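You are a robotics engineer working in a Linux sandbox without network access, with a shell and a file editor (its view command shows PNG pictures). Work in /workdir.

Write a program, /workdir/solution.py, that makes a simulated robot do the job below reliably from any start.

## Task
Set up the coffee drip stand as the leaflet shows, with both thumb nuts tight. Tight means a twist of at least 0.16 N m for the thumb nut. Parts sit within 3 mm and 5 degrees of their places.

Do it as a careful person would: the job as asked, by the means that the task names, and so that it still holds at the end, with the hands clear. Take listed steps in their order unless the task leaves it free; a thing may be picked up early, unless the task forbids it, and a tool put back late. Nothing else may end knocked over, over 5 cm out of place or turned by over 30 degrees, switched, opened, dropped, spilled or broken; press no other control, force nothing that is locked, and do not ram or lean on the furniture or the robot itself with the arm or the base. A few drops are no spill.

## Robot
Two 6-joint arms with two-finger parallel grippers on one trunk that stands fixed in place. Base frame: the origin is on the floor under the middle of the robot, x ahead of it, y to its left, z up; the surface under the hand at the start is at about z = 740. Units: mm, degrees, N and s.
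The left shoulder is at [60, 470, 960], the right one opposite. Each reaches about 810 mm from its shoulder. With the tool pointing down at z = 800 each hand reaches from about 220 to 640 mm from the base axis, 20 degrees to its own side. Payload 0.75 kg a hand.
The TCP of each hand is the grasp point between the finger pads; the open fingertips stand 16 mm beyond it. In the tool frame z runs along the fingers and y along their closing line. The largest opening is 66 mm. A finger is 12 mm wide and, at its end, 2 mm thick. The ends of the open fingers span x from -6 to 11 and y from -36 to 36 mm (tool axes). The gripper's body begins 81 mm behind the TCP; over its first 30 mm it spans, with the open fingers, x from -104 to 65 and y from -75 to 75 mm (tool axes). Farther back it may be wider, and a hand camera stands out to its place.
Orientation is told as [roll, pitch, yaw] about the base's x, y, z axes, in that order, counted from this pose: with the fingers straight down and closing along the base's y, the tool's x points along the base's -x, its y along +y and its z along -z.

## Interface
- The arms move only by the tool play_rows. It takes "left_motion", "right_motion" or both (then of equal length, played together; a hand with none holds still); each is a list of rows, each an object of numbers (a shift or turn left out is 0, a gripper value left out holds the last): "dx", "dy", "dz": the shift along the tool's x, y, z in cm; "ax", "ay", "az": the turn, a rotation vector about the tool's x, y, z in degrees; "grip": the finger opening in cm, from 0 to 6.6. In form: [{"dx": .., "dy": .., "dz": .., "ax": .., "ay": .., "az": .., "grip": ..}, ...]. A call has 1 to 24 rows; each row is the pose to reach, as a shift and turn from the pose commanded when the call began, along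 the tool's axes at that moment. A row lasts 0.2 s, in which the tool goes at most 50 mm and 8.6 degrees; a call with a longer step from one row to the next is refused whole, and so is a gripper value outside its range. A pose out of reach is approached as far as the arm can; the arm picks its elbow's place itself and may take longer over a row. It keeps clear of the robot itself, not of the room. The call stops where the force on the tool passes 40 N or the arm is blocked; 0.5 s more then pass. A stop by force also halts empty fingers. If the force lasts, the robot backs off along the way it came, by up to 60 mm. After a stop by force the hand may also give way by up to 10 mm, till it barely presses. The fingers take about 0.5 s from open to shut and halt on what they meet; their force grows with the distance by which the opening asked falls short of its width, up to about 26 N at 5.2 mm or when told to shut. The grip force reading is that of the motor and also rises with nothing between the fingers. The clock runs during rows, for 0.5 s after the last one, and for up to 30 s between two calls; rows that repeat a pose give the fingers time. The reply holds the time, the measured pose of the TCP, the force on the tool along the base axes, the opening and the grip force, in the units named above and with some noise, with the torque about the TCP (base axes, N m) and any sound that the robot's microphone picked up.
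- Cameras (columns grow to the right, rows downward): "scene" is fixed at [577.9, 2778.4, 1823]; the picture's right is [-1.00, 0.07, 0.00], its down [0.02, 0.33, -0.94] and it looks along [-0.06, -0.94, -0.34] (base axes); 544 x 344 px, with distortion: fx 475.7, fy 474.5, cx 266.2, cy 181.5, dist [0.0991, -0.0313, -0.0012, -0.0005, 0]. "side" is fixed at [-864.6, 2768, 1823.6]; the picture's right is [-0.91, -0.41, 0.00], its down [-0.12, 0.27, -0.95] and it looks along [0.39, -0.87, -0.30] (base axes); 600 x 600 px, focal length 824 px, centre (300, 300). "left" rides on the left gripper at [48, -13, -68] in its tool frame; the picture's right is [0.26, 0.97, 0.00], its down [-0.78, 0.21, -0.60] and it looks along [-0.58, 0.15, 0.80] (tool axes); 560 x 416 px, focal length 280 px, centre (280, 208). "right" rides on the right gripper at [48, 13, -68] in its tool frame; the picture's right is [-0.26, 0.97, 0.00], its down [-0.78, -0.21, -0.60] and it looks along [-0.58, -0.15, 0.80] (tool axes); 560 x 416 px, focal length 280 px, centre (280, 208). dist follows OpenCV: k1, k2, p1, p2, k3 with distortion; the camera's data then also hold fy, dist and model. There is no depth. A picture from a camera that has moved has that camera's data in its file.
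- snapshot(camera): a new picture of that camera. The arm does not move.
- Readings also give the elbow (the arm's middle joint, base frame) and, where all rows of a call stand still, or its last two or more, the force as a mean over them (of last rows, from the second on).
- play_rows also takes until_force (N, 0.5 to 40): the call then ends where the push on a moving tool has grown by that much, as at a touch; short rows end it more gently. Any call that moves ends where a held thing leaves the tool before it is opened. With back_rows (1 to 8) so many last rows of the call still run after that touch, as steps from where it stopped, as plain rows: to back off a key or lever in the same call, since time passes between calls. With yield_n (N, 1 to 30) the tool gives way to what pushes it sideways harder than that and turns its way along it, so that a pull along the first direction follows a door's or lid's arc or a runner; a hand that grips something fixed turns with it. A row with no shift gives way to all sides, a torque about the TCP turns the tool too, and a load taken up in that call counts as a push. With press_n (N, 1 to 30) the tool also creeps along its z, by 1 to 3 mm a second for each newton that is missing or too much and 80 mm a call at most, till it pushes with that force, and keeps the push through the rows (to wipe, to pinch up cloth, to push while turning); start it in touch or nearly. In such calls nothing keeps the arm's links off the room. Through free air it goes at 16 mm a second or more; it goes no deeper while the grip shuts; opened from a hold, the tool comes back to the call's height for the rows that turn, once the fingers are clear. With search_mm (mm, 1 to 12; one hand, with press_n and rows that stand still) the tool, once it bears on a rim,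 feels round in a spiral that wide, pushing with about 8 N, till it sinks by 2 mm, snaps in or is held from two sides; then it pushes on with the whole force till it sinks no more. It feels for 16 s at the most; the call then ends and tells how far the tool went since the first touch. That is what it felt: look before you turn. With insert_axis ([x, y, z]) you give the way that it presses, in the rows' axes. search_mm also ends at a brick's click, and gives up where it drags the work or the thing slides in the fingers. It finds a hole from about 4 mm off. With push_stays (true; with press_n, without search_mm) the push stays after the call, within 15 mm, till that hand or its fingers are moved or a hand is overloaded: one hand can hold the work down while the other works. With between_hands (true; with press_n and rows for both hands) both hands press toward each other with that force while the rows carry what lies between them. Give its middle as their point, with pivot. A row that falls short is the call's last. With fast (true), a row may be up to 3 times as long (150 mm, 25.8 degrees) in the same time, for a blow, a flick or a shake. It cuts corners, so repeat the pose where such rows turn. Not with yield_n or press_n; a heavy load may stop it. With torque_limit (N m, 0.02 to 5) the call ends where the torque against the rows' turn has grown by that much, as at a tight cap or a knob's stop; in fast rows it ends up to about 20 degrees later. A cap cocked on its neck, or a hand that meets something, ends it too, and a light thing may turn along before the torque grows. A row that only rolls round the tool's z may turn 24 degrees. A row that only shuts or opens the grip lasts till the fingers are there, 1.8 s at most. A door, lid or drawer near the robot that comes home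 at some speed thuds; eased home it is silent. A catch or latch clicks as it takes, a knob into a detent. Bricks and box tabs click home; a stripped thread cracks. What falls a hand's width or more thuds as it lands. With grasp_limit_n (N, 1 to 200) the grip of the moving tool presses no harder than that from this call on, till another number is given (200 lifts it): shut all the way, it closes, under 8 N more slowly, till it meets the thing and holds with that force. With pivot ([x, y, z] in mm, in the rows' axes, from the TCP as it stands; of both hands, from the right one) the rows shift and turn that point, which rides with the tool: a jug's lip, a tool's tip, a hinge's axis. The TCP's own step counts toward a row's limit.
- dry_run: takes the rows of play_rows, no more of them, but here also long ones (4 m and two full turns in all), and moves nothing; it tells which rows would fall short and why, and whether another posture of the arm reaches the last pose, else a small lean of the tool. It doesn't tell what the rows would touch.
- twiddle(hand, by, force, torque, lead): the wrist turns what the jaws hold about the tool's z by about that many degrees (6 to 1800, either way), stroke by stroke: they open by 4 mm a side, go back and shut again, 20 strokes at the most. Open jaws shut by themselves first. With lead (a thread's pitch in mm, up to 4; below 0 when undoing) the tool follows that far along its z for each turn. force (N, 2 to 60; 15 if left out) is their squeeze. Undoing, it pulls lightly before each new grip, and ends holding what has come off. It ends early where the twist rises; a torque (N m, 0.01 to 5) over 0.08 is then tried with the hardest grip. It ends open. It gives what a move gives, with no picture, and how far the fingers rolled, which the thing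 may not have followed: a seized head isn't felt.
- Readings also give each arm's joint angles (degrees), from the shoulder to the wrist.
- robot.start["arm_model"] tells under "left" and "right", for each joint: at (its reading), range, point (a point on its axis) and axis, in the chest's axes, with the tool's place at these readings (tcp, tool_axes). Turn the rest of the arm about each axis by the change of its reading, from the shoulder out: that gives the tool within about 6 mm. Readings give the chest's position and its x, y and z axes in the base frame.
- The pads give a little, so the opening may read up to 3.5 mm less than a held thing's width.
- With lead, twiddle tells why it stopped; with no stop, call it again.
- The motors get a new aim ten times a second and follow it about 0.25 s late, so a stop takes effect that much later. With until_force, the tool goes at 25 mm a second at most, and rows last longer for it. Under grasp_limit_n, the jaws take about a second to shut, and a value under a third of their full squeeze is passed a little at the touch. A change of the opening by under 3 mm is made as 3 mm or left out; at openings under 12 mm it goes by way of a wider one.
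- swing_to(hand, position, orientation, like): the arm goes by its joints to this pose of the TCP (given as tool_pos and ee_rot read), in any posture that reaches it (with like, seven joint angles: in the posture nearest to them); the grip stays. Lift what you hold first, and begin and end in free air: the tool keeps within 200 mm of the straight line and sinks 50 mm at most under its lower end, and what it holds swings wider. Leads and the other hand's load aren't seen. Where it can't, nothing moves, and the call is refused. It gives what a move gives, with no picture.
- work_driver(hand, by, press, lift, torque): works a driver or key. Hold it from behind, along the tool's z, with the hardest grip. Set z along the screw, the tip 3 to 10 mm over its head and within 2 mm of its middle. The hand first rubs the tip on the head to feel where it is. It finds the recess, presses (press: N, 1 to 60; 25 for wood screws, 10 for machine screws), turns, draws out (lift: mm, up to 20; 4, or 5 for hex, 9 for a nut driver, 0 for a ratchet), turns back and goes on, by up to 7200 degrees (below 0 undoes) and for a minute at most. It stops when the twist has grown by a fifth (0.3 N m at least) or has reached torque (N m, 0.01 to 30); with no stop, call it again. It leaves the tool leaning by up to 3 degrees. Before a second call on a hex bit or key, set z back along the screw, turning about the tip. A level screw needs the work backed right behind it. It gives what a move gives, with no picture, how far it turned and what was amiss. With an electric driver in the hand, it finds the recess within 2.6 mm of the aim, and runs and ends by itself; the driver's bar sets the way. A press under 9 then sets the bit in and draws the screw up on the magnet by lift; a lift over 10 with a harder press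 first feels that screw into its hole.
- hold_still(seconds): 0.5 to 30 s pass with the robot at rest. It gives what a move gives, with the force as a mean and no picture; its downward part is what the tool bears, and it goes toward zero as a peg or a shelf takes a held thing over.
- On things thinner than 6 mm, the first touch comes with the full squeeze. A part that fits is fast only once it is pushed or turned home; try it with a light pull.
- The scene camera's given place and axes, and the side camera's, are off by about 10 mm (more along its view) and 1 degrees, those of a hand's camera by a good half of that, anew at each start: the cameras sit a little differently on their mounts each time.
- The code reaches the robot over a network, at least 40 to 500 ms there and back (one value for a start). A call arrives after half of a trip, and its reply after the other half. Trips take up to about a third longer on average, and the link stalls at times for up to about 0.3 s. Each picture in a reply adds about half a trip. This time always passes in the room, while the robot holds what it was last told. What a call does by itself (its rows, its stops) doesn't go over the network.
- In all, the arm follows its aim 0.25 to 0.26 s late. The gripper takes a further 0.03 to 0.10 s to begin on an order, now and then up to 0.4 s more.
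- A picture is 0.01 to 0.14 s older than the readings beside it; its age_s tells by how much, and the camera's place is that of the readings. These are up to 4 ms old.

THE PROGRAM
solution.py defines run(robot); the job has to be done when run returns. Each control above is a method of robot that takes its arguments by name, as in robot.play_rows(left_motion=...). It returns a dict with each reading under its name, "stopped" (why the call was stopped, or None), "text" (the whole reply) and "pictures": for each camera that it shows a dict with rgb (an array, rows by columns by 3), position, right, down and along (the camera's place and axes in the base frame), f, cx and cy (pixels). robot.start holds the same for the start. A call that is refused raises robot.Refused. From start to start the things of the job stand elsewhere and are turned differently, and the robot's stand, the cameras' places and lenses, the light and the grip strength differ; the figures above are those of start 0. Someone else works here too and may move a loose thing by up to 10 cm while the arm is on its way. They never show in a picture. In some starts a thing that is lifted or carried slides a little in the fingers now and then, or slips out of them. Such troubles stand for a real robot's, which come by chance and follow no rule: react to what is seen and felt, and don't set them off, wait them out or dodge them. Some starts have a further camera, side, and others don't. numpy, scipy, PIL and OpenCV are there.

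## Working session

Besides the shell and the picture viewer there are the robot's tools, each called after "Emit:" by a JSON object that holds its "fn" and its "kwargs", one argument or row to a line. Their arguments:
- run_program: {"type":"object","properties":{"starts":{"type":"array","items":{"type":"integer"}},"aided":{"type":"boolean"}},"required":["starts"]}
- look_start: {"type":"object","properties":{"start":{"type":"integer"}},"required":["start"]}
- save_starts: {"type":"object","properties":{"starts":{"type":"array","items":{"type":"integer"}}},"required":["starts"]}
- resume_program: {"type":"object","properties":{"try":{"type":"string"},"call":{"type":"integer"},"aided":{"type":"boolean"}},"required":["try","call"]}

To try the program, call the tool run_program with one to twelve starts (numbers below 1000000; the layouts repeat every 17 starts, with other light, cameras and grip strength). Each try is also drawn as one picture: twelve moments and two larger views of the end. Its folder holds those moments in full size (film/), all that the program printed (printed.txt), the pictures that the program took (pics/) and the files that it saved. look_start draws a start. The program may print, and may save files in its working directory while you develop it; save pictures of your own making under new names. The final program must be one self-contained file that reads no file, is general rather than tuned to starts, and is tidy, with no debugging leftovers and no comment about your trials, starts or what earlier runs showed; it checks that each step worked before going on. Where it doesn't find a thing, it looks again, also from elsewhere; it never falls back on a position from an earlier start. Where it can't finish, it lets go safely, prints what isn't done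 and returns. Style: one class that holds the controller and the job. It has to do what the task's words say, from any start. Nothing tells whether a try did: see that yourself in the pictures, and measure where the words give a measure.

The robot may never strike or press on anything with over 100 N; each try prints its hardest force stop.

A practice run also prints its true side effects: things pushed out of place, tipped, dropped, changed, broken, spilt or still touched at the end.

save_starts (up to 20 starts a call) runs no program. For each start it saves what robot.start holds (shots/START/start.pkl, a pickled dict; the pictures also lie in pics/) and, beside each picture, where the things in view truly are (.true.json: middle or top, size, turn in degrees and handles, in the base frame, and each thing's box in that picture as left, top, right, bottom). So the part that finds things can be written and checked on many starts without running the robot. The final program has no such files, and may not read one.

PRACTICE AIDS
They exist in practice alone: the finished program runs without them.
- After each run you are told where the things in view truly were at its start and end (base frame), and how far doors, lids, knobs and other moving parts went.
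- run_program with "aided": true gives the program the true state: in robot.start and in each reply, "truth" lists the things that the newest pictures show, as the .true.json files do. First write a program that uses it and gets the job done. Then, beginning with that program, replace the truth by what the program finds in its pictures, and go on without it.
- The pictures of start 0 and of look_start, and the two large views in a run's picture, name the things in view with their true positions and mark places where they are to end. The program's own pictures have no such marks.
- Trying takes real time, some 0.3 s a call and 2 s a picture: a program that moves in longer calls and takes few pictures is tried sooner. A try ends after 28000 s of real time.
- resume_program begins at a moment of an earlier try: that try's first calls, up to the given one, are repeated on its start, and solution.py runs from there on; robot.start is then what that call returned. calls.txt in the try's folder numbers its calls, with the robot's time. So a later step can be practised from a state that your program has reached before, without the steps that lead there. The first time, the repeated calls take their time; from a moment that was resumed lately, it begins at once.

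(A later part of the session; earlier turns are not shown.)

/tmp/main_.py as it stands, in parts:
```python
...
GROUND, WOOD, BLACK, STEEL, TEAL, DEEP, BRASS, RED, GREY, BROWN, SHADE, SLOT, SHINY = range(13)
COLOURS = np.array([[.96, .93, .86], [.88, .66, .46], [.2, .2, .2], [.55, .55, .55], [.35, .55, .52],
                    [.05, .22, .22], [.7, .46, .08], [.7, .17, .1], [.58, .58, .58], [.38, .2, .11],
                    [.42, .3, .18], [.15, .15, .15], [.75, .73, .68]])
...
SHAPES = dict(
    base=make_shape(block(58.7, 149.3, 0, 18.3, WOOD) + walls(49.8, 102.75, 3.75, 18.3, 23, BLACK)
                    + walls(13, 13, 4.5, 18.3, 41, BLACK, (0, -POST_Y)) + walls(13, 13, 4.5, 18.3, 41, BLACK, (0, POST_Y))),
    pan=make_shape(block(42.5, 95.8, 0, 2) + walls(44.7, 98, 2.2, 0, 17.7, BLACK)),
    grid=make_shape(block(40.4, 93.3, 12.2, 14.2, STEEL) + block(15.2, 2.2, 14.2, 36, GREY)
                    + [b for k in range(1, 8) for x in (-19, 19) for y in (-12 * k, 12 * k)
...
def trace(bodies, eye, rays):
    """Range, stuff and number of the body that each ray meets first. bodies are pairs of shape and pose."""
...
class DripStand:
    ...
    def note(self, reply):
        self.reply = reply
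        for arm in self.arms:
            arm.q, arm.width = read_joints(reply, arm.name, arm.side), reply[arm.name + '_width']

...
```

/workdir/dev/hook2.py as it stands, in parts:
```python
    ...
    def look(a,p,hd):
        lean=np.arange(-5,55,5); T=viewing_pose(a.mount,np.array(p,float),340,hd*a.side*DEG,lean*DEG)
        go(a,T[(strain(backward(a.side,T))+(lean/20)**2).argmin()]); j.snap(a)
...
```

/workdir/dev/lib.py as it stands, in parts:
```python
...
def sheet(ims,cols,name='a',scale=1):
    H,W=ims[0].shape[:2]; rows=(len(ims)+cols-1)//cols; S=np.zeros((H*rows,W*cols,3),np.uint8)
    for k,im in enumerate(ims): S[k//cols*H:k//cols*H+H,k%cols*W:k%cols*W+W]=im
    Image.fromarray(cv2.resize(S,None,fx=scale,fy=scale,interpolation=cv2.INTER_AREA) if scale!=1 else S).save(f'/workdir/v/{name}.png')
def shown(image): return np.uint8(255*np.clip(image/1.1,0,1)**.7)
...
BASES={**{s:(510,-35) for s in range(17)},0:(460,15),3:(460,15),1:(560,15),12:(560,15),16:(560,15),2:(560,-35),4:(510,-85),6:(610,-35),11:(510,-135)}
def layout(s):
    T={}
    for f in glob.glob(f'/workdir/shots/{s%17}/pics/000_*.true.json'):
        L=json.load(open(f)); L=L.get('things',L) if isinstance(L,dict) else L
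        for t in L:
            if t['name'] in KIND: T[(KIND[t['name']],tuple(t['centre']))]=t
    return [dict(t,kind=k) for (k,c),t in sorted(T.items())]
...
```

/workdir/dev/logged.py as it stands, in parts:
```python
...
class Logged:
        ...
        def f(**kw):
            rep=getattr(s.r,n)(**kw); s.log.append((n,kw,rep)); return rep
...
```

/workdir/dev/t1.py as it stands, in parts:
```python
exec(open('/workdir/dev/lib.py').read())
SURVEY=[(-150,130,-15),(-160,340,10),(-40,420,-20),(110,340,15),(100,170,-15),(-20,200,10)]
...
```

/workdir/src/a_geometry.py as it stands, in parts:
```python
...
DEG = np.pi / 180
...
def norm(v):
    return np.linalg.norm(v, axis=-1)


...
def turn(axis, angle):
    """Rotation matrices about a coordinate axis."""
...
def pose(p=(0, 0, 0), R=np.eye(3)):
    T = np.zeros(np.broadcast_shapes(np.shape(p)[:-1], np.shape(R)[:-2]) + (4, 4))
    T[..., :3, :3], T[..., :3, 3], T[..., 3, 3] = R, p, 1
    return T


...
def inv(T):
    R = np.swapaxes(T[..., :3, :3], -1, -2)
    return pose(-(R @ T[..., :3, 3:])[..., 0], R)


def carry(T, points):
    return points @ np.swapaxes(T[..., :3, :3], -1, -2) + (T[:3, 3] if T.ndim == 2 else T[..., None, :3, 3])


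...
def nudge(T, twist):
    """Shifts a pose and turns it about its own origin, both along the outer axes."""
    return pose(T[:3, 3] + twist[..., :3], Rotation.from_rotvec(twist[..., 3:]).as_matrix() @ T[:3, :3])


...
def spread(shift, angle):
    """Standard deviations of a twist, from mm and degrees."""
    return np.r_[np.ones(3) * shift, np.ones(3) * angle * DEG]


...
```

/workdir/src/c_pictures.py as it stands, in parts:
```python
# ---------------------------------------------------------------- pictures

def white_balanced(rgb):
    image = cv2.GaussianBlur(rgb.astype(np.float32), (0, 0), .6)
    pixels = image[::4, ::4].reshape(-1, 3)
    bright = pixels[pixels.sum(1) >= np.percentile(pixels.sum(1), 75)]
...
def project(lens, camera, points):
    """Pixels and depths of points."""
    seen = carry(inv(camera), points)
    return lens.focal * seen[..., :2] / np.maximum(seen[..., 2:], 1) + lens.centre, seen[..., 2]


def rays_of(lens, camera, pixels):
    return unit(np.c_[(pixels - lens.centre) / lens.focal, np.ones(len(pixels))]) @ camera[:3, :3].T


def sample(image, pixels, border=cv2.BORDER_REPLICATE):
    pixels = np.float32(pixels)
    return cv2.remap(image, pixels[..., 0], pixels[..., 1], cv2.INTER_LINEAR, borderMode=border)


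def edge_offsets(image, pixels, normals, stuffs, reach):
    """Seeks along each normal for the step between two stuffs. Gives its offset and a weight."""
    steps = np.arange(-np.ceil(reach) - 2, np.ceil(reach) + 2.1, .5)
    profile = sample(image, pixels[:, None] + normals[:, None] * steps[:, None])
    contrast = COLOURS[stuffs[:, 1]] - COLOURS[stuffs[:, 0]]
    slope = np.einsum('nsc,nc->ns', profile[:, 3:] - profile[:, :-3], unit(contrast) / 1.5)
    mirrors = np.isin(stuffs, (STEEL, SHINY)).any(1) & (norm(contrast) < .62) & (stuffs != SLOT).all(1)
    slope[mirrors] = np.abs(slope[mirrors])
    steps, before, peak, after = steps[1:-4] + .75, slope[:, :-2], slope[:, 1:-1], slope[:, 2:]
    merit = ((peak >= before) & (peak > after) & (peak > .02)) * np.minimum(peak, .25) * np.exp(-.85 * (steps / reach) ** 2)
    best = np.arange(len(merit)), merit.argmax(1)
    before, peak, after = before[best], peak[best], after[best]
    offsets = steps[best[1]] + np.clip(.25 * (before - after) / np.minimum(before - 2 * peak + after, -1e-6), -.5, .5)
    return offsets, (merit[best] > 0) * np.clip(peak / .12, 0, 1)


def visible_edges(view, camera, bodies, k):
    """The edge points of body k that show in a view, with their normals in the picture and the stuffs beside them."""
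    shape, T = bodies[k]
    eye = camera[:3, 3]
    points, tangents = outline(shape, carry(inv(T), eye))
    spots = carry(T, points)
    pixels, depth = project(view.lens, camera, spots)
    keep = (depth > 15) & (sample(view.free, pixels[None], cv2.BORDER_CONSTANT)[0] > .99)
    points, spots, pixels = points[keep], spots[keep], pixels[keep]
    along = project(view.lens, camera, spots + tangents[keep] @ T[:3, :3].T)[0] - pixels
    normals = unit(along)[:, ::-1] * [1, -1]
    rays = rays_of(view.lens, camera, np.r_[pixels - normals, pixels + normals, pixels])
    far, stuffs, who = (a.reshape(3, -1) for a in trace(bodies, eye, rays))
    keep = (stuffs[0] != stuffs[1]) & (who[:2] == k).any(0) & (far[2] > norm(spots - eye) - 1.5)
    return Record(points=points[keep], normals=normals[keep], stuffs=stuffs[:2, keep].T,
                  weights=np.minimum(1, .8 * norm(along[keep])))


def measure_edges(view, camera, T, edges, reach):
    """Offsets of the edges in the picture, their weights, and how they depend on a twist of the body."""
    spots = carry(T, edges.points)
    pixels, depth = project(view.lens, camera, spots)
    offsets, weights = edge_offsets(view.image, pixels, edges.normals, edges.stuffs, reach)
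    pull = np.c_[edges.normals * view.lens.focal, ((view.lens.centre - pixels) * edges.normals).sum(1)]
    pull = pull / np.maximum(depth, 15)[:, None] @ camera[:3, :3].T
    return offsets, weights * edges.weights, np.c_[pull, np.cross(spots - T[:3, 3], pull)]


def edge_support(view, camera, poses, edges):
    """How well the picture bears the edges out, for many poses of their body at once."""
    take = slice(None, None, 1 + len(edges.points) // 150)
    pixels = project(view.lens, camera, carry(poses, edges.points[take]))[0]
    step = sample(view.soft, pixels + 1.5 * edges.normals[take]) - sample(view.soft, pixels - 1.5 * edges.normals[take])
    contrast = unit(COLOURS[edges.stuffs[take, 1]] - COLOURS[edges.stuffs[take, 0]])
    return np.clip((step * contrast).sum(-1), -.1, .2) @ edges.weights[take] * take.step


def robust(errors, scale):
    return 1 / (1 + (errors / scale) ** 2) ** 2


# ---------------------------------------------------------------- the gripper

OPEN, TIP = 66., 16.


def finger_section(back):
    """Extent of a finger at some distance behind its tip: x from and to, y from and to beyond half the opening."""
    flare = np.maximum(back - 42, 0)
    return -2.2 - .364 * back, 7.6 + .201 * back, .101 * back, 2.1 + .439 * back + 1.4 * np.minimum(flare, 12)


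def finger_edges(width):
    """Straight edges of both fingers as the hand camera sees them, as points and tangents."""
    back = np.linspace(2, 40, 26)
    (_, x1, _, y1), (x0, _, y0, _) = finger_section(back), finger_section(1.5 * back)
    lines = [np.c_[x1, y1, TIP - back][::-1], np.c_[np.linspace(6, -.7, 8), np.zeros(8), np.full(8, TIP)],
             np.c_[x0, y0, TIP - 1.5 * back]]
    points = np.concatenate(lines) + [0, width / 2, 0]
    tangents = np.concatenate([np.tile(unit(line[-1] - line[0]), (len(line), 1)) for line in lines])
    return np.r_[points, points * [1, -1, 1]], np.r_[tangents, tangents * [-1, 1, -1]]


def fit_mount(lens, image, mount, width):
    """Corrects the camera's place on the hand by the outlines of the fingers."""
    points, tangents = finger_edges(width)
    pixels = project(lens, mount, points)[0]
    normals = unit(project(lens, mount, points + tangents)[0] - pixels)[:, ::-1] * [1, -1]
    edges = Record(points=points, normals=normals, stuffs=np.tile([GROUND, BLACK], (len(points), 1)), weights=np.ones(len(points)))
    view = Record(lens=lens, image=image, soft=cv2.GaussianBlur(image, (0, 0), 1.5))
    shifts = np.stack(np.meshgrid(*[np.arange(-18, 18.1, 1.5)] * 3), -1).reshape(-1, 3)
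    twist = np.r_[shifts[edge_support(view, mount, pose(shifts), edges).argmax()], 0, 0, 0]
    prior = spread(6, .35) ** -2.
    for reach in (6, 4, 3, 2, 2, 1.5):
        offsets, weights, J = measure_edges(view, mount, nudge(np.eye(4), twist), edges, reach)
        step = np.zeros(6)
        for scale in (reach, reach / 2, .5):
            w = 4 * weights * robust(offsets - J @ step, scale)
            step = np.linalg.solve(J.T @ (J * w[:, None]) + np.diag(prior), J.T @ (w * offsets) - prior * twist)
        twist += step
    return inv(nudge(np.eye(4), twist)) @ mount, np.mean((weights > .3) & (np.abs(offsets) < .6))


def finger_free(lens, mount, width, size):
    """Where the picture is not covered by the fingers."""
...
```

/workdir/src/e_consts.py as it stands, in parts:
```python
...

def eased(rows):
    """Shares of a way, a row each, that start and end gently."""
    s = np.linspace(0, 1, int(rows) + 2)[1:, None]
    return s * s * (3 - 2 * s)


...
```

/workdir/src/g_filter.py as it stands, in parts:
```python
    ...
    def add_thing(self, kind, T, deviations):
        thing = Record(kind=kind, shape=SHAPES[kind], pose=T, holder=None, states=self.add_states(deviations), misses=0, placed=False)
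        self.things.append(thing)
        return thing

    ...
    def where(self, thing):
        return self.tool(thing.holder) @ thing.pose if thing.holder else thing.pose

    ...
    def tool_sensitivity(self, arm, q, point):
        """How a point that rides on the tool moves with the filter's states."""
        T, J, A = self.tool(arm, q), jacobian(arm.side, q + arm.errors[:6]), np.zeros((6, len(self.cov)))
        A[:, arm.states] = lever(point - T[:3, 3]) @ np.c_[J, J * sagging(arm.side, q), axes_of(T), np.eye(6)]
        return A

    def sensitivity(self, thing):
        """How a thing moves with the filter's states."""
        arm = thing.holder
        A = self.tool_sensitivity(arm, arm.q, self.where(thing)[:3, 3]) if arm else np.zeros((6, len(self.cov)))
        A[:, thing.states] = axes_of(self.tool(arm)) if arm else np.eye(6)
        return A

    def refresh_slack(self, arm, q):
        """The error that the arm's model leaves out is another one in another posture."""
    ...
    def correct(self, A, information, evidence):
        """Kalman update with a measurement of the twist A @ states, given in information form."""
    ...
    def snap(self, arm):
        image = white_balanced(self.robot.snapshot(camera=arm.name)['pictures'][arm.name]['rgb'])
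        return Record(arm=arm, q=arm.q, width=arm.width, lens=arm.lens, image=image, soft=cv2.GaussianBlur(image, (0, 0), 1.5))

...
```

Emit:
{"fn": "run_program", "kwargs": {
  "starts": [21,22,23,28,29,31,33,17],
  "aided": true
}}

```text
start 21: the program ran to its end; ended at 56 s after 32 calls; force stops 0; side effects: none; picture: runs/008_start21/film.png
truly, at the start (base frame, mm): drip pan middle [582.0, 205.0, 757.0], turned -90.0 degrees; drip grid middle [588.0, -375.0, 766.0], turned -90.0 degrees; stand bridge middle [368.0, -85.0, 762.0], turned -90.0 degrees; coffee brush middle [370.0, -460.0, 787.0], turned -90.0 degrees; coffee beaker middle [472.0, 130.0, 785.0], turned -90.0 degrees; filter cup middle [480.0, -295.0, 777.0], turned -90.0 degrees; press disc middle [336.0, -286.0, 767.0], turned -158.0 degrees; filter lid middle [366.0, -371.0, 761.0], turned 180.0 degrees; stand post middle [430.0, 315.0, 825.0], turned -90.0 degrees; coffee beaker middle [494.0, 242.0, 785.0], turned -179.0 degrees; filter cup middle [452.0, -464.0, 777.0], turned 102.0 degrees; press disc middle [546.0, -524.0, 765.0], turned -114.0 degrees; filter lid middle [378.0, 250.0, 761.0], turned -90.0 degrees; stand post middle [495.0, 315.0, 825.0], turned -90.0 degrees; thumb nut middle [308.0, 303.0, 754.0], turned -89.0 degrees; thumb nut middle [582.0, 356.0, 749.0], turned -85.0 degrees
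truly, at the end (base frame, mm): drip pan middle [582.0, 205.0, 757.0], turned -90.0 degrees; drip grid middle [588.0, -375.0, 766.0], turned -90.0 degrees; stand bridge middle [368.0, -85.0, 762.0], turned -90.0 degrees; coffee brush middle [370.0, -460.0, 787.0], turned -90.0 degrees; coffee beaker middle [472.0, 130.0, 785.0], turned -90.0 degrees; filter cup middle [480.0, -295.0, 777.0], turned -90.0 degrees; press disc middle [336.0, -286.0, 767.0], turned -158.0 degrees; filter lid middle [366.0, -371.0, 761.0], turned 180.0 degrees; stand post middle [430.0, 315.0, 825.0], turned -90.0 degrees; coffee beaker middle [494.0, 242.0, 785.0], turned -179.0 degrees; filter cup middle [452.0, -464.0, 777.0], turned 102.0 degrees; press disc middle [546.0, -524.0, 765.0], turned -114.0 degrees; filter lid middle [378.0, 250.0, 761.0], turned -90.0 degrees; stand post middle [495.0, 315.0, 825.0], turned -90.0 degrees; thumb nut middle [308.0, 303.0, 754.0], turned -89.0 degrees; thumb nut middle [582.0, 356.0, 749.0], turned -85.0 degrees

start 22: the program ran to its end; ended at 66 s after 32 calls; force stops 0; side effects: none; picture: runs/008_start22/film.png
truly, at the start (base frame, mm): drip pan middle [653.0, 352.0, 756.0], turned -50.0 degrees; drip grid middle [645.0, -381.0, 762.0], turned -176.0 degrees; stand bridge middle [355.0, -53.0, 762.0], turned 87.0 degrees; coffee brush middle [370.0, -410.0, 787.0], turned -90.0 degrees; coffee beaker middle [556.0, 178.0, 785.0], turned -159.0 degrees; filter cup middle [584.0, -280.0, 777.0], turned 139.0 degrees; press disc middle [322.0, -251.0, 767.0], turned -77.0 degrees; filter lid middle [358.0, -340.0, 761.0], turned 59.0 degrees; stand post middle [430.0, 365.0, 825.0], turned -90.0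 degrees; coffee beaker middle [343.0, 390.0, 785.0], turned 119.0 degrees; filter cup middle [480.0, -333.0, 777.0], turned -90.0 degrees; press disc middle [432.0, -454.0, 767.0], turned -126.0 degrees; filter lid middle [378.0, 300.0, 761.0], turned -90.0 degrees; stand post middle [495.0, 365.0, 825.0], turned -90.0 degrees; thumb nut middle [339.0, 174.0, 755.0], turned 33.0 degrees; thumb nut middle [311.0, 315.0, 749.0], turned 64.0 degrees
truly, at the end (base frame, mm): drip pan middle [653.0, 352.0, 756.0], turned -50.0 degrees; drip grid middle [645.0, -381.0, 762.0], turned -176.0 degrees; stand bridge middle [355.0, -53.0, 762.0], turned 87.0 degrees; coffee brush middle [370.0, -410.0, 787.0], turned -90.0 degrees; coffee beaker middle [556.0, 178.0, 785.0], turned -159.0 degrees; filter cup middle [584.0, -280.0, 777.0], turned 139.0 degrees; press disc middle [322.0, -251.0, 767.0], turned -77.0 degrees; filter lid middle [358.0, -340.0, 761.0], turned 59.0 degrees; stand post middle [430.0, 365.0, 825.0], turned -90.0 degrees; coffee beaker middle [343.0, 390.0, 785.0], turned 119.0 degrees; filter cup middle [480.0, -333.0, 777.0], turned -90.0 degrees; press disc middle [432.0, -454.0, 767.0], turned -126.0 degrees; filter lid middle [378.0, 300.0, 761.0], turned -90.0 degrees; stand post middle [495.0, 365.0, 825.0], turned -90.0 degrees; thumb nut middle [339.0, 174.0, 755.0], turned 33.0 degrees; thumb nut middle [311.0, 315.0, 749.0], turned 64.0 degrees

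start 23: the program ran to its end; ended at 59 s after 32 calls; force stops 0; side effects: none; picture: runs/008_start23/film.png
truly, at the start (base frame, mm): drip pan middle [682.0, 255.0, 757.0], turned -90.0 degrees; drip grid middle [747.0, -361.0, 762.0], turned -125.0 degrees; stand bridge middle [468.0, -35.0, 762.0], turned -90.0 degrees; coffee brush middle [470.0, -410.0, 787.0], turned -90.0 degrees; coffee beaker middle [574.0, 195.0, 785.0], turned 91.0 degrees; filter cup middle [580.0, -245.0, 777.0], turned -90.0 degrees; press disc middle [451.0, -235.0, 767.0], turned -102.0 degrees; filter lid middle [490.0, -325.0, 761.0], turned -90.0 degrees; stand post middle [530.0, 365.0, 825.0], turned -90.0 degrees; coffee beaker middle [443.0, 394.0, 785.0], turned 123.0 degrees; filter cup middle [580.0, -333.0, 777.0], turned -90.0 degrees; press disc middle [463.0, -478.0, 764.0], turned -134.0 degrees; filter lid middle [456.0, 260.0, 761.0], turned -80.0 degrees; stand post middle [595.0, 365.0, 825.0], turned -90.0 degrees; thumb nut middle [501.0, 152.0, 755.0], turned -49.0 degrees; thumb nut middle [413.0, 148.0, 753.0], turned -87.0 degrees
truly, at the end (base frame, mm): drip pan middle [682.0, 255.0, 757.0], turned -90.0 degrees; drip grid middle [747.0, -361.0, 762.0], turned -125.0 degrees; stand bridge middle [468.0, -35.0, 762.0], turned -90.0 degrees; coffee brush middle [470.0, -410.0, 787.0], turned -90.0 degrees; coffee beaker middle [574.0, 195.0, 785.0], turned 91.0 degrees; filter cup middle [580.0, -245.0, 777.0], turned -90.0 degrees; press disc middle [451.0, -235.0, 767.0], turned -102.0 degrees; filter lid middle [490.0, -325.0, 761.0], turned -90.0 degrees; stand post middle [530.0, 365.0, 825.0], turned -90.0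 degrees; coffee beaker middle [443.0, 394.0, 785.0], turned 123.0 degrees; filter cup middle [580.0, -333.0, 777.0], turned -90.0 degrees; press disc middle [463.0, -478.0, 764.0], turned -134.0 degrees; filter lid middle [456.0, 260.0, 761.0], turned -80.0 degrees; stand post middle [595.0, 365.0, 825.0], turned -90.0 degrees; thumb nut middle [501.0, 152.0, 755.0], turned -49.0 degrees; thumb nut middle [413.0, 148.0, 753.0], turned -87.0 degrees

start 28: the program ran to its end; ended at 54 s after 32 calls; force stops 0; side effects: none; picture: runs/008_start28/film.png
truly, at the start (base frame, mm): drip pan middle [638.0, 197.0, 757.0], turned 72.0 degrees; drip grid middle [647.0, -491.0, 762.0], turned 176.0 degrees; stand bridge middle [368.0, -135.0, 762.0], turned -90.0 degrees; coffee brush middle [370.0, -510.0, 787.0], turned -90.0 degrees; coffee beaker middle [460.0, 164.0, 785.0], turned -17.0 degrees; filter cup middle [480.0, -345.0, 777.0], turned -90.0 degrees; press disc middle [485.0, -420.0, 767.0], turned 53.0 degrees; filter lid middle [390.0, -425.0, 761.0], turned -90.0 degrees; stand post middle [430.0, 265.0, 825.0], turned -90.0 degrees; coffee beaker middle [328.0, 183.0, 785.0], turned -13.0 degrees; filter cup middle [573.0, -396.0, 777.0], turned 97.0 degrees; press disc middle [313.0, -344.0, 766.0], turned -100.0 degrees; filter lid middle [354.0, 275.0, 761.0], turned -62.0 degrees; stand post middle [495.0, 265.0, 825.0], turned -90.0 degrees; thumb nut middle [361.0, 112.0, 755.0], turned -133.0 degrees; thumb nut middle [605.0, -87.0, 755.0], turned 173.0 degrees
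truly, at the end (base frame, mm): drip pan middle [638.0, 197.0, 757.0], turned 72.0 degrees; drip grid middle [647.0, -491.0, 762.0], turned 176.0 degrees; stand bridge middle [368.0, -135.0, 762.0], turned -90.0 degrees; coffee brush middle [370.0, -510.0, 787.0], turned -90.0 degrees; coffee beaker middle [460.0, 164.0, 785.0], turned -17.0 degrees; filter cup middle [480.0, -345.0, 777.0], turned -90.0 degrees; press disc middle [485.0, -420.0, 767.0], turned 53.0 degrees; filter lid middle [390.0, -425.0, 761.0], turned -90.0 degrees; stand post middle [430.0, 265.0, 825.0], turned -90.0 degrees; coffee beaker middle [328.0, 183.0, 785.0], turned -13.0 degrees; filter cup middle [573.0, -396.0, 777.0], turned 97.0 degrees; press disc middle [313.0, -344.0, 766.0], turned -100.0 degrees; filter lid middle [354.0, 275.0, 761.0], turned -62.0 degrees; stand post middle [495.0, 265.0, 825.0], turned -90.0 degrees; thumb nut middle [361.0, 112.0, 755.0], turned -133.0 degrees; thumb nut middle [605.0, -87.0, 755.0], turned 173.0 degrees

start 29: the program ran to its end; ended at 58 s after 32 calls; force stops 0; side effects: none; picture: runs/008_start29/film.png
truly, at the start (base frame, mm): drip pan middle [689.0, 324.0, 757.0], turned 22.0 degrees; drip grid middle [675.0, -334.0, 762.0], turned -29.0 degrees; stand bridge middle [418.0, 15.0, 762.0], turned -90.0 degrees; coffee brush middle [420.0, -360.0, 787.0], turned -90.0 degrees; coffee beaker middle [522.0, 230.0, 785.0], turned -90.0 degrees; filter cup middle [556.0, -180.0, 777.0], turned 89.0 degrees; press disc middle [380.0, -172.0, 767.0], turned 1.0 degrees; filter lid middle [413.0, -257.0, 761.0], turned 135.0 degrees; stand post middle [480.0, 415.0, 825.0], turned -90.0 degrees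; coffee beaker middle [522.0, 320.0, 785.0], turned -90.0 degrees; filter cup middle [635.0, -188.0, 777.0], turned 150.0 degrees; press disc middle [504.0, -377.0, 767.0], turned 176.0 degrees; filter lid middle [413.0, 226.0, 761.0], turned 12.0 degrees; stand post middle [545.0, 415.0, 825.0], turned -90.0 degrees; thumb nut middle [650.0, 95.0, 755.0], turned 74.0 degrees; thumb nut middle [363.0, 309.0, 752.0], turned 43.0 degrees
truly, at the end (base frame, mm): drip pan middle [689.0, 324.0, 757.0], turned 22.0 degrees; drip grid middle [675.0, -334.0, 762.0], turned -29.0 degrees; stand bridge middle [418.0, 15.0, 762.0], turned -90.0 degrees; coffee brush middle [420.0, -360.0, 787.0], turned -90.0 degrees; coffee beaker middle [522.0, 230.0, 785.0], turned -90.0 degrees; filter cup middle [556.0, -180.0, 777.0], turned 89.0 degrees; press disc middle [380.0, -172.0, 767.0], turned 1.0 degrees; filter lid middle [413.0, -257.0, 761.0], turned 135.0 degrees; stand post middle [480.0, 415.0, 825.0], turned -90.0 degrees; coffee beaker middle [522.0, 320.0, 785.0], turned -90.0 degrees; filter cup middle [635.0, -188.0, 777.0], turned 150.0 degrees; press disc middle [504.0, -377.0, 767.0], turned 176.0 degrees; filter lid middle [413.0, 226.0, 761.0], turned 12.0 degrees; stand post middle [545.0, 415.0, 825.0], turned -90.0 degrees; thumb nut middle [650.0, 95.0, 755.0], turned 74.0 degrees; thumb nut middle [363.0, 309.0, 752.0], turned 43.0 degrees

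start 31: the program ran to its end; ended at 55 s after 32 calls; force stops 0; side effects: none; picture: runs/008_start31/film.png
truly, at the start (base frame, mm): drip pan middle [590.0, 387.0, 757.0], turned 93.0 degrees; drip grid middle [588.0, -325.0, 766.0], turned -90.0 degrees; stand bridge middle [368.0, -35.0, 762.0], turned -90.0 degrees; coffee brush middle [370.0, -410.0, 787.0], turned -90.0 degrees; coffee beaker middle [376.0, 290.0, 785.0], turned -100.0 degrees; filter cup middle [480.0, -245.0, 777.0], turned -90.0 degrees; press disc middle [332.0, -254.0, 767.0], turned 153.0 degrees; filter lid middle [395.0, -345.0, 761.0], turned 96.0 degrees; stand post middle [430.0, 365.0, 825.0], turned -90.0 degrees; coffee beaker middle [656.0, 220.0, 782.0], turned 8.0 degrees; filter cup middle [546.0, -485.0, 773.0], turned 31.0 degrees; press disc middle [470.0, -321.0, 767.0], turned -162.0 degrees; filter lid middle [356.0, 375.0, 761.0], turned 96.0 degrees; stand post middle [495.0, 365.0, 825.0], turned -90.0 degrees; thumb nut middle [328.0, 185.0, 755.0], turned -8.0 degrees; thumb nut middle [581.0, 227.0, 755.0], turned -26.0 degrees
truly, at the end (base frame, mm): drip pan middle [590.0, 387.0, 757.0], turned 93.0 degrees; drip grid middle [588.0, -325.0, 766.0], turned -90.0 degrees; stand bridge middle [368.0, -35.0, 762.0], turned -90.0 degrees; coffee brush middle [370.0, -410.0, 787.0], turned -90.0 degrees; coffee beaker middle [376.0, 290.0, 785.0], turned -100.0 degrees; filter cup middle [480.0, -245.0, 777.0], turned -90.0 degrees; press disc middle [332.0, -254.0, 767.0], turned 153.0 degrees; filter lid middle [395.0, -345.0, 761.0], turned 96.0 degrees; stand post middle [430.0, 365.0, 825.0], turned -90.0 degrees;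 coffee beaker middle [656.0, 220.0, 782.0], turned 8.0 degrees; filter cup middle [546.0, -485.0, 773.0], turned 31.0 degrees; press disc middle [470.0, -321.0, 767.0], turned -162.0 degrees; filter lid middle [356.0, 375.0, 761.0], turned 96.0 degrees; stand post middle [495.0, 365.0, 825.0], turned -90.0 degrees; thumb nut middle [328.0, 185.0, 755.0], turned -8.0 degrees; thumb nut middle [581.0, 227.0, 755.0], turned -26.0 degrees

start 33: the program ran to its end; ended at 62 s after 32 calls; force stops 0; side effects: none; picture: runs/008_start33/film.png
truly, at the start (base frame, mm): drip pan middle [683.0, 362.0, 757.0], turned -77.0 degrees; drip grid middle [686.0, -359.0, 762.0], turned -90.0 degrees; stand bridge middle [418.0, 15.0, 762.0], turned -90.0 degrees; coffee brush middle [420.0, -360.0, 787.0], turned -90.0 degrees; coffee beaker middle [522.0, 230.0, 785.0], turned -90.0 degrees; filter cup middle [618.0, -182.0, 777.0], turned -14.0 degrees; press disc middle [509.0, -180.0, 767.0], turned -108.0 degrees; filter lid middle [504.0, -421.0, 760.0], turned 148.0 degrees; stand post middle [480.0, 415.0, 825.0], turned -90.0 degrees; coffee beaker middle [556.0, 346.0, 785.0], turned 59.0 degrees; filter cup middle [545.0, -270.0, 777.0], turned 99.0 degrees; press disc middle [595.0, -413.0, 767.0], turned -155.0 degrees; filter lid middle [421.0, 305.0, 761.0], turned -102.0 degrees; stand post middle [545.0, 415.0, 825.0], turned -90.0 degrees; thumb nut middle [430.0, 213.0, 755.0], turned -90.0 degrees; thumb nut middle [363.0, 375.0, 751.0], turned -64.0 degrees
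truly, at the end (base frame, mm): drip pan middle [683.0, 362.0, 757.0], turned -77.0 degrees; drip grid middle [686.0, -359.0, 762.0], turned -90.0 degrees; stand bridge middle [418.0, 15.0, 762.0], turned -90.0 degrees; coffee brush middle [420.0, -360.0, 787.0], turned -90.0 degrees; coffee beaker middle [522.0, 230.0, 785.0], turned -90.0 degrees; filter cup middle [618.0, -182.0, 777.0], turned -14.0 degrees; press disc middle [509.0, -180.0, 767.0], turned -108.0 degrees; filter lid middle [504.0, -421.0, 760.0], turned 148.0 degrees; stand post middle [480.0, 415.0, 825.0], turned -90.0 degrees; coffee beaker middle [556.0, 346.0, 785.0], turned 59.0 degrees; filter cup middle [545.0, -270.0, 777.0], turned 99.0 degrees; press disc middle [595.0, -413.0, 767.0], turned -155.0 degrees; filter lid middle [421.0, 305.0, 761.0], turned -102.0 degrees; stand post middle [545.0, 415.0, 825.0], turned -90.0 degrees; thumb nut middle [430.0, 213.0, 755.0], turned -90.0 degrees; thumb nut middle [363.0, 375.0, 751.0], turned -64.0 degrees

start 17: the program ran to its end; ended at 57 s after 32 calls; force stops 0; side effects: none; picture: runs/008_start17/film.png
truly, at the start (base frame, mm): drip pan middle [574.0, 412.0, 757.0], turned 91.0 degrees; drip grid middle [538.0, -275.0, 766.0], turned -90.0 degrees; stand bridge middle [326.0, 74.0, 762.0], turned -96.0 degrees; coffee brush middle [320.0, -360.0, 787.0], turned -90.0 degrees; coffee beaker middle [422.0, 230.0, 785.0], turned -90.0 degrees; filter cup middle [418.0, -177.0, 777.0], turned 87.0 degrees; press disc middle [417.0, -398.0, 767.0], turned -103.0 degrees; filter lid middle [320.0, -220.0, 761.0], turned 55.0 degrees; stand post middle [380.0, 415.0, 825.0], turned -90.0 degrees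; coffee beaker middle [536.0, 224.0, 785.0], turned 86.0 degrees; filter cup middle [430.0, -283.0, 777.0], turned -90.0 degrees; press disc middle [293.0, -428.0, 764.0], turned -179.0 degrees; filter lid middle [316.0, 340.0, 761.0], turned -166.0 degrees; stand post middle [445.0, 415.0, 825.0], turned -90.0 degrees; thumb nut middle [309.0, 427.0, 755.0], turned -130.0 degrees; thumb nut middle [436.0, 374.0, 755.0], turned 176.0 degrees
truly, at the end (base frame, mm): drip pan middle [574.0, 412.0, 757.0], turned 91.0 degrees; drip grid middle [538.0, -275.0, 766.0], turned -90.0 degrees; stand bridge middle [326.0, 74.0, 762.0], turned -96.0 degrees; coffee brush middle [320.0, -360.0, 787.0], turned -90.0 degrees; coffee beaker middle [422.0, 230.0, 785.0], turned -90.0 degrees; filter cup middle [418.0, -177.0, 777.0], turned 87.0 degrees; press disc middle [417.0, -398.0, 767.0], turned -103.0 degrees; filter lid middle [320.0, -220.0, 761.0], turned 55.0 degrees; stand post middle [380.0, 415.0, 825.0], turned -90.0 degrees; coffee beaker middle [536.0, 224.0, 785.0], turned 86.0 degrees; filter cup middle [430.0, -283.0, 777.0], turned -90.0 degrees; press disc middle [293.0, -428.0, 764.0], turned -179.0 degrees; filter lid middle [316.0, 340.0, 761.0], turned -166.0 degrees; stand post middle [445.0, 415.0, 825.0], turned -90.0 degrees; thumb nut middle [309.0, 427.0, 755.0], turned -130.0 degrees; thumb nut middle [436.0, 374.0, 755.0], turned 176.0 degrees
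```

```bash
cd /workdir; python3 - <<'E'
p='/workdir/src/c_pictures.py'; s=open(p).read()
s=s.replace('''def robust(errors, scale):
    return 1 / (1 + (errors / scale) ** 2) ** 2
''','''def robust(errors, scale):
    return 1 / (1 + (errors / scale) ** 2) ** 2


def root_of(cov):
    values, vectors = np.linalg.eigh(cov)
    return vectors * np.sqrt(np.maximum(values, 0))


def align(looks, bodies, k, cov):
    """Fits body k to its edges. looks are pairs of view and camera pose; cov tells how far off the body may be."""
    start, twist, root = bodies[k][1], np.zeros(6), root_of(cov)
    seen = [(view, camera, visible_edges(view, camera, bodies, k)) for view, camera in looks]
    seen = [look for look in seen if len(look[2].points) > 5]
    if not seen:
        return None

    def measure(reach):
        return [np.concatenate(part) for part in
                zip(*(measure_edges(view, camera, nudge(start, twist), edges, reach) for view, camera, edges in seen))]

    doubt, guess, draws = np.percentile(norm(measure(1)[2] @ root), 80), np.zeros(6), DRAWS[:2500]
    while doubt > 1.6:
        guesses = guess + draws[:int(300 * doubt)]
        support = sum(edge_support(view, camera, nudge(start, guesses @ root.T), edges) for view, camera, edges in seen)
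        guess = guesses[(support - .015 * support.max() * (guesses ** 2).sum(1)).argmax()]
        twist, draws, doubt = root @ guess, .35 * draws, .35 * doubt
    for reach in (3.5, 2.5, 1.5, 1.5):
        offsets, weights, J = measure(reach)
        target, moved = offsets + J @ twist, twist
        for scale in (reach, reach / 2, max(reach / 4, .5)):
            w = weights * robust(target - J @ moved, scale)
            information, evidence = J.T @ (J * w[:, None]), J.T @ (w * target)
            moved = np.linalg.solve(np.eye(6) + cov @ information, cov @ evidence)
        twist = moved
    expected = np.concatenate([edges.weights * showing(view, camera, nudge(start, twist), edges) for view, camera, edges in seen])
    found = np.minimum(2 * weights, expected) @ robust(target - J @ twist, 1.3)
    return Record(pose=nudge(start, twist), information=information, evidence=evidence,
                  count=expected.sum(), quality=found / (expected.sum() + 3))
''')
s=s.replace('''    return offsets, weights * edges.weights, np.c_[pull''','''    return offsets, weights * edges.weights * uncovered(view, pixels), np.c_[pull''')
s=s.replace('''    keep = (depth > 15) & (sample(view.free, pixels[None], cv2.BORDER_CONSTANT)[0] > .99)
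''','''    keep = (depth > 15) & uncovered(view, pixels)
''')
s=s.replace('''def edge_offsets(''','''def uncovered(view, pixels):
    return sample(view.free, np.atleast_3d(pixels.T).T, cv2.BORDER_CONSTANT).reshape(pixels.shape[:-1]) > .99


def showing(view, camera, T, edges):
    return uncovered(view, project(view.lens, camera, carry(T, edges.points))[0])


def edge_offsets(''',1)
s=s.replace("sample(view.free, np.atleast_3d(pixels.T).T, cv2","sample(view.free, pixels.reshape(-1, *pixels.shape[-2:]), cv2")
s=s.replace("return np.clip((step * contrast).sum(-1), -.1, .2) @ edges.weights[take] * take.step","""step = (step * contrast).sum(-1)
    step = np.where(mirrors(edges.stuffs[take]), np.abs(step), step)
    return np.clip(step, -.1, .2) * uncovered(view, pixels) @ edges.weights[take] * take.step""")
s=s.replace('''    mirrors = np.isin(stuffs, (STEEL, SHINY)).any(1) & (norm(contrast) < .62) & (stuffs != SLOT).all(1)
    slope[mirrors] = np.abs(slope[mirrors])
''','''    slope = np.where(mirrors(stuffs)[:, None], np.abs(slope), slope)
''')
s=s.replace('''def edge_offsets(''','''def mirrors(stuffs):
    """Edges of bare steel, which may be brighter or darker than what lies beside it."""
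    contrast = norm(COLOURS[stuffs[:, 1]] - COLOURS[stuffs[:, 0]])
    return np.isin(stuffs, (STEEL, SHINY)).any(1) & (contrast < .62) & (stuffs != SLOT).all(1)


def edge_offsets(''',1)
s=s.replace("view = Record(lens=lens, image=image, soft=cv2.GaussianBlur(image, (0, 0), 1.5))","view = Record(lens=lens, image=image, soft=cv2.GaussianBlur(image, (0, 0), 1.5), free=np.ones_like(image[..., 0]))")
s=s.replace('''# ---------------------------------------------------------------- pictures
''','''# ---------------------------------------------------------------- pictures

DRAWS = np.r_[np.zeros((1, 6)), 1.2 * np.random.default_rng(0).standard_normal((2500, 6))]

''')
s=s.replace('''    keep = (depth > 15) & uncovered(view, pixels)
''','''    keep = (depth > 15) & uncovered(view, pixels)
    if keep.sum() < 6:
        return Record(points=[])
''')
open(p,'w').write(s)
p='/workdir/src/g_filter.py'; s=open(p).read()
s+='''    def absorb(self, view):
        """Corrects the map and the arm by a picture. Gives the fit of each thing that should show in it."""
        arm, fits = view.arm, {}
        view.free = finger_free(view.lens, arm.mount, view.width, view.image.shape[:2])
        self.refresh_slack(arm, view.q)
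        for k in sorted(range(len(self.things)), key=lambda k: -self.prominence(view, self.things[k])):
            thing, bodies, camera = self.things[k], self.bodies(), self.camera(view)
            A = self.sensitivity(thing) - self.tool_sensitivity(arm, view.q, bodies[k][1][:3, 3])
            fit = align([(view, camera)], bodies, k, A @ self.cov @ A.T + MODEL_ERROR)
            if fit and fit.count > 12:
                fits[id(thing)] = fit
                if fit.quality > GOOD_FIT:
                    damping = np.linalg.inv(np.eye(6) + fit.information @ MODEL_ERROR)
                    self.correct(A, damping @ fit.information, damping @ fit.evidence)
        view.camera = self.camera(view)
        return fits

    def prominence(self, view, thing):
        """How much of a thing should show in a view."""
        pixels, depth = project(view.lens, self.camera(view), carry(self.where(thing), thing.shape.points[::8]))
        return ((depth > 15) & uncovered(view, pixels)).mean() * thing.shape.radius / max(depth.mean(), 60)

'''
open(p,'w').write(s)
p='/workdir/src/e_consts.py'; s=open(p).read()
s=s.replace('''

def eased''','''MODEL_ERROR = np.diag(spread(.15, .15) ** 2)
GOOD_FIT = .4


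def eased''',1)
open(p,'w').write(s)
E
cat >> dev/lib.py <<'E'
def load(run):
    L=pickle.load(open(f'/workdir/runs/{run}/log.pkl','rb'))
    class R: start=L[0][2]
    j=DripStand(R); views=[]
    for n,kw,rep in L[1:]:
        if n=='snapshot':
            R.snapshot=lambda camera:rep; v=j.snap(j.arms[kw['camera']=='right']); v.truth=rep.get('truth'); views.append(v)
        elif 'left_tool_pos' in rep: j.note(rep)
    for a in j.arms:
        V=[v for v in views if v.arm is a][:7]
        a.mount,q=fit_mount(a.lens,np.median([v.image for v in V],0),a.mount,66.)
    return j,views
def overlay(j,v,fits=None,k=1,camera=None):
    im=cv2.resize(shown(v.image),None,fx=k,fy=k,interpolation=cv2.INTER_CUBIC); B=j.bodies(); C=v.camera if camera is None else camera
    for i,t in enumerate(j.things):
        e=visible_edges(v,C,B,i)
        if len(e.points)<6: continue
        u=project(v.lens,C,carry(B[i][1],e.points))[0]; off,w,_=measure_edges(v,C,B[i][1],e,1.5)
        for a,o,ww in zip(u,off,w): cv2.circle(im,tuple(int(x) for x in((a+.5)*k-.5)*8),4*k//2+2,(0,255,0) if ww>0 and abs(o)<1 else (255,0,255),-1,cv2.LINE_AA,3)
    return im
def true_pose(t):
    h=SHAPES[t['kind']].high[2]/2; return pose([*t['centre'][:2],t['centre'][2]-h],turn(Z,(t['yaw']+90)*DEG))
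E
cat > dev/t2.py <<'E'
exec(open('/workdir/dev/lib.py').read())
from collections import defaultdict
Q=defaultdict(list); PX=defaultdict(list); keep={}
for s in(21,22,23,28,29,31,33,17):
    j,V=load(f'008_start{s}'); t0=time.time()
    j.add_thing('base',pose([*BASES[s%17],748]),spread([1,1,.1],[.02,.02,.1]))
    for t in layout(s):
        if not t['tilt']:
            T=true_pose(t); T[2,3]=756 if t['kind']=='bridge' else 748
            j.add_thing(t['kind'],T,spread([.4,.4,.1],[.05,.05,.4]))
            if t['kind'] in('post','brush'): j.add_thing(dict(post='holder',brush='stand')[t['kind']],T,spread([.4,.4,.1],[.05,.05,.4]))
    info=[]
    for v in V:
        F=j.absorb(v); info.append(round(np.median([f.quality for f in F.values()]),2))
        for t in j.things:
            if id(t) in F: Q[t.kind].append(F[id(t)].quality)
        u=np.stack(np.meshgrid(np.arange(0,560,2),np.arange(0,416,2)),-1).reshape(-1,2).astype(float)
        far,st,who=trace(j.bodies(),v.camera[:3,3],rays_of(v.lens,v.camera,u)); lab=np.where(who<0,0,st+16*(1+np.array([list(SHAPES).index(t.kind) for t in j.things])[who])).reshape(208,280).astype(np.int16)
        r=rays_of(v.lens,v.camera,u); g=(v.camera[:3,3]+r*((748-v.camera[2,3])/r[:,2:]))[:,:2]-BASES[s%17]; on=((abs(g[:,0]+30)<160)&(abs(g[:,1])<430)&(r[:,2]<-.5)).reshape(208,280)
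        ok=(cv2.erode(lab,np.ones((3,3)))==cv2.dilate(lab,np.ones((3,3))))&(v.free[::2,::2]>0)&on
        for l in np.unique(lab[ok]): PX[l].append(v.soft[::2,::2][ok&(lab==l)][::3])
    print(s,round(time.time()-t0,1),[float(x) for x in info],*[(a.errors[:6]/DEG).round(1) for a in j.arms]); keep[s]=(j,V)
for k in Q: print(k,len(Q[k]),np.percentile(Q[k],[2,10,50,90]))
for l in sorted(PX):
    p=np.concatenate(PX[l]); L=p.mean(1); f=np.c_[L,np.log(p[:,0]/p[:,1]),np.log(p[:,1]/p[:,2])]
    print(list(SHAPES)[l//16-1] if l else 'ground',l%16,len(p),*np.percentile(f,[3,20,50,80,97],axis=0).T)
j,V=keep[22]; sheet([overlay(j,v)[:300] for v in(V[0],V[2],V[7],V[13])],2)
E
python3 dev/t2.py
```

```text
21 2.3 [0.8, 0.74, 0.79, 0.73, 0.66, 0.91, 0.76, 0.76, 0.74, 0.71, 0.78, 0.8, 0.8, 0.8] [ 1.5 -2.   1.5 -1.7 -4.   0.7] [ 0.5 -0.3  0.2 -1.1 -0.4 -1.1]
22 1.9 [0.12, 0.12, 0.48, 0.47, 0.54, 0.48, 0.61, 0.32, 0.21, 0.63, 0.65, 0.75, 0.62, 0.46] [ 0.9  1.4 -0.2 -2.3  1.3 -1.9] [ 0.2  0.8 -0.8 -0.7  1.3  1.7]
23 1.7 [0.77, 0.81, 0.78, 0.71, 0.82, 0.95, 0.82, 0.75, 0.75, 0.73, 0.77, nan, 0.79, 0.71] [ 0.3  1.  -1.1 -1.6  2.   0.7] [ 0.5  0.2  0.2 -1.4  0.1  2.5]
28 1.5 [0.73, 0.7, 0.72, 0.69, 0.82, 0.82, 0.76, 0.65, 0.6, 0.58, 0.5, 0.39, 0.53, 0.64] [-0.5 -0.6  0.4  1.5 -0.4  0.8] [-1.7  1.7 -1.6  2.7  4.   1.3]
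29 1.5 [0.68, 0.72, 0.7, 0.62, 0.73, 0.87, 0.66, 0.73, 0.71, 0.63, 0.53, 0.67, 0.7, 0.71] [-0.8 -1.4  0.9  2.8 -1.4  1.4] [ 0.   0.3 -0.2 -0.5  0.6 -3.6]
31 1.6 [0.61, 0.72, 0.73, 0.66, 0.86, 0.92, 0.72, 0.77, 0.75, 0.66, 0.41, 0.19, 0.79, 0.77] [ 1.7 -0.4  0.1 -4.4 -0.9 -0.9] [ 1.2 -1.6  1.  -1.8 -2.5  2.1]
33 1.4 [0.64, 0.64, 0.69, 0.6, 0.57, 0.82, 0.66, 0.69, 0.71, 0.67, 0.53, nan, 0.75, 0.7] [ 1.  -0.3 -0.  -2.9  0.3  0.9] [ 0.7 -1.3  1.4 -0.9 -2.4 -0.9]
17 1.7 [0.67, 0.71, 0.75, 0.71, 0.66, 0.81, 0.74, 0.81, 0.75, 0.72, 0.74, 0.79, 0.78, 0.71] [ 0.2 -1.3  1.   0.4 -1.9  1. ] [ 0.3 -0.5  0.4 -0.6 -0.7 -3.8]
base 96 [0.44 0.54 0.82 0.9 ]
beaker 81 [0.16 0.43 0.69 0.83]
cup 95 [0.24 0.43 0.62 0.75]
grid 24 [0.22 0.59 0.79 0.82]
pan 52 [0.54 0.7  0.81 0.93]
bridge 43 [0.21 0.38 0.62 0.71]
disc 42 [0.15 0.22 0.61 0.75]
lid 62 [0.2  0.6  0.8  0.88]
holder 68 [0.15 0.54 0.73 0.82]
post 68 [0.47 0.55 0.67 0.77]
stand 24 [0.23 0.5  0.68 0.83]
brush 19 [0.2  0.58 0.73 0.8 ]
nut 44 [0.32 0.6  0.7  0.8 ]
ground 0 335882 [0.46 0.74 0.84 0.92 0.98] [0.02 0.04 0.05 0.07 0.1 ] [0.08 0.1  0.12 0.16 0.23]
base 1 83503 [0.42 0.58 0.67 0.76 0.84] [0.12 0.15 0.19 0.23 0.28] [0.2  0.24 0.3  0.37 0.48]
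base 2 4671 [0.04 0.11 0.2  0.3  0.44] [0.04 0.09 0.15 0.27 0.46] [0.07 0.12 0.2  0.38 0.69]
pan 2 18230 [0.12 0.27 0.33 0.39 0.45] [0.02 0.03 0.05 0.07 0.17] [0.07 0.09 0.11 0.13 0.28]
grid 3 3291 [0.3  0.35 0.49 0.8  1.01] [-0.01  0.01  0.04  0.06  0.08] [0.03 0.04 0.08 0.1  0.13]
grid 8 171 [0.14 0.45 0.54 0.61 0.68] [0.01 0.02 0.03 0.05 0.14] [0.06 0.09 0.1  0.11 0.22]
grid 12 2 [0.26 0.26 0.27 0.27 0.28] [0.05 0.06 0.07 0.08 0.08] [0.11 0.11 0.12 0.13 0.13]
beaker 4 6358 [0.26 0.37 0.44 0.55 0.67] [-0.3  -0.15 -0.09 -0.03  0.05] [0.09 0.16 0.2  0.23 0.27]
beaker 5 5903 [0.08 0.12 0.16 0.22 0.43] [-1.79 -1.42 -1.07 -0.8  -0.14] [-0.03 -0.    0.03  0.06  0.1 ]
post 2 1780 [0.15 0.19 0.24 0.33 0.47] [0.07 0.1  0.12 0.15 0.17] [0.11 0.18 0.23 0.26 0.3 ]
post 3 79 [0.36 0.49 0.61 0.7  0.77] [0.02 0.04 0.05 0.06 0.1 ] [0.06 0.07 0.09 0.1  0.13]
holder 8 942 [0.35 0.42 0.51 0.61 0.69] [0.02 0.04 0.06 0.08 0.1 ] [0.07 0.1  0.15 0.19 0.23]
bridge 1 31048 [0.53 0.63 0.72 0.81 0.88] [0.1  0.13 0.16 0.21 0.25] [0.17 0.2  0.25 0.34 0.43]
bridge 10 109 [0.2  0.24 0.3  0.37 0.46] [0.21 0.26 0.28 0.3  0.33] [0.37 0.47 0.52 0.59 0.69]
bridge 11 30 [0.1  0.11 0.19 0.24 0.32] [0.24 0.3  0.33 0.45 0.54] [0.38 0.45 0.55 0.64 0.72]
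nut 6 1105 [0.29 0.47 0.6  0.73 0.89] [0.13 0.2  0.26 0.31 0.36] [0.27 0.58 0.89 1.35 2.42]
nut 11 3 [0.17 0.18 0.2  0.21 0.21] [0.43 0.44 0.45 0.46 0.47] [1.22 1.41 1.76 2.14 2.36]
cup 3 6622 [0.16 0.28 0.39 0.56 1.01] [-0.02  0.03  0.07  0.1   0.13] [0.01 0.06 0.1  0.13 0.17]
cup 12 5438 [0.41 0.53 0.58 0.65 0.73] [0.05 0.07 0.08 0.1  0.13] [0.15 0.18 0.2  0.23 0.27]
disc 3 2590 [0.25 0.31 0.42 0.91 1.16] [-0.04 -0.01  0.05  0.07  0.12] [-0.02  0.01  0.07  0.1   0.14]
disc 7 314 [0.27 0.36 0.43 0.53 0.74] [0.43 0.63 0.89 1.03 1.17] [0.09 0.19 0.49 0.67 1.19]
lid 1 838 [0.17 0.41 0.59 0.7  0.79] [0.14 0.18 0.22 0.27 0.36] [0.2  0.26 0.37 0.48 0.7 ]
lid 2 5924 [0.13 0.18 0.32 0.4  0.49] [0.01 0.04 0.06 0.09 0.12] [0.01 0.05 0.08 0.11 0.16]
brush 9 613 [0.24 0.28 0.31 0.33 0.4 ] [0.32 0.4  0.44 0.46 0.48] [0.37 0.57 0.65 0.7  0.76]
stand 8 474 [0.43 0.51 0.56 0.62 0.67] [0.01 0.02 0.03 0.05 0.08] [0.07 0.09 0.1  0.12 0.18]
numpy/_core/fromnumeric.py:3860: RuntimeWarning: Mean of empty slice.
  return _methods._mean(a, axis=axis, dtype=dtype,
numpy/_core/_methods.py:144: RuntimeWarning: invalid value encountered in scalar divide
  ret = ret.dtype.type(ret / rcount)
```

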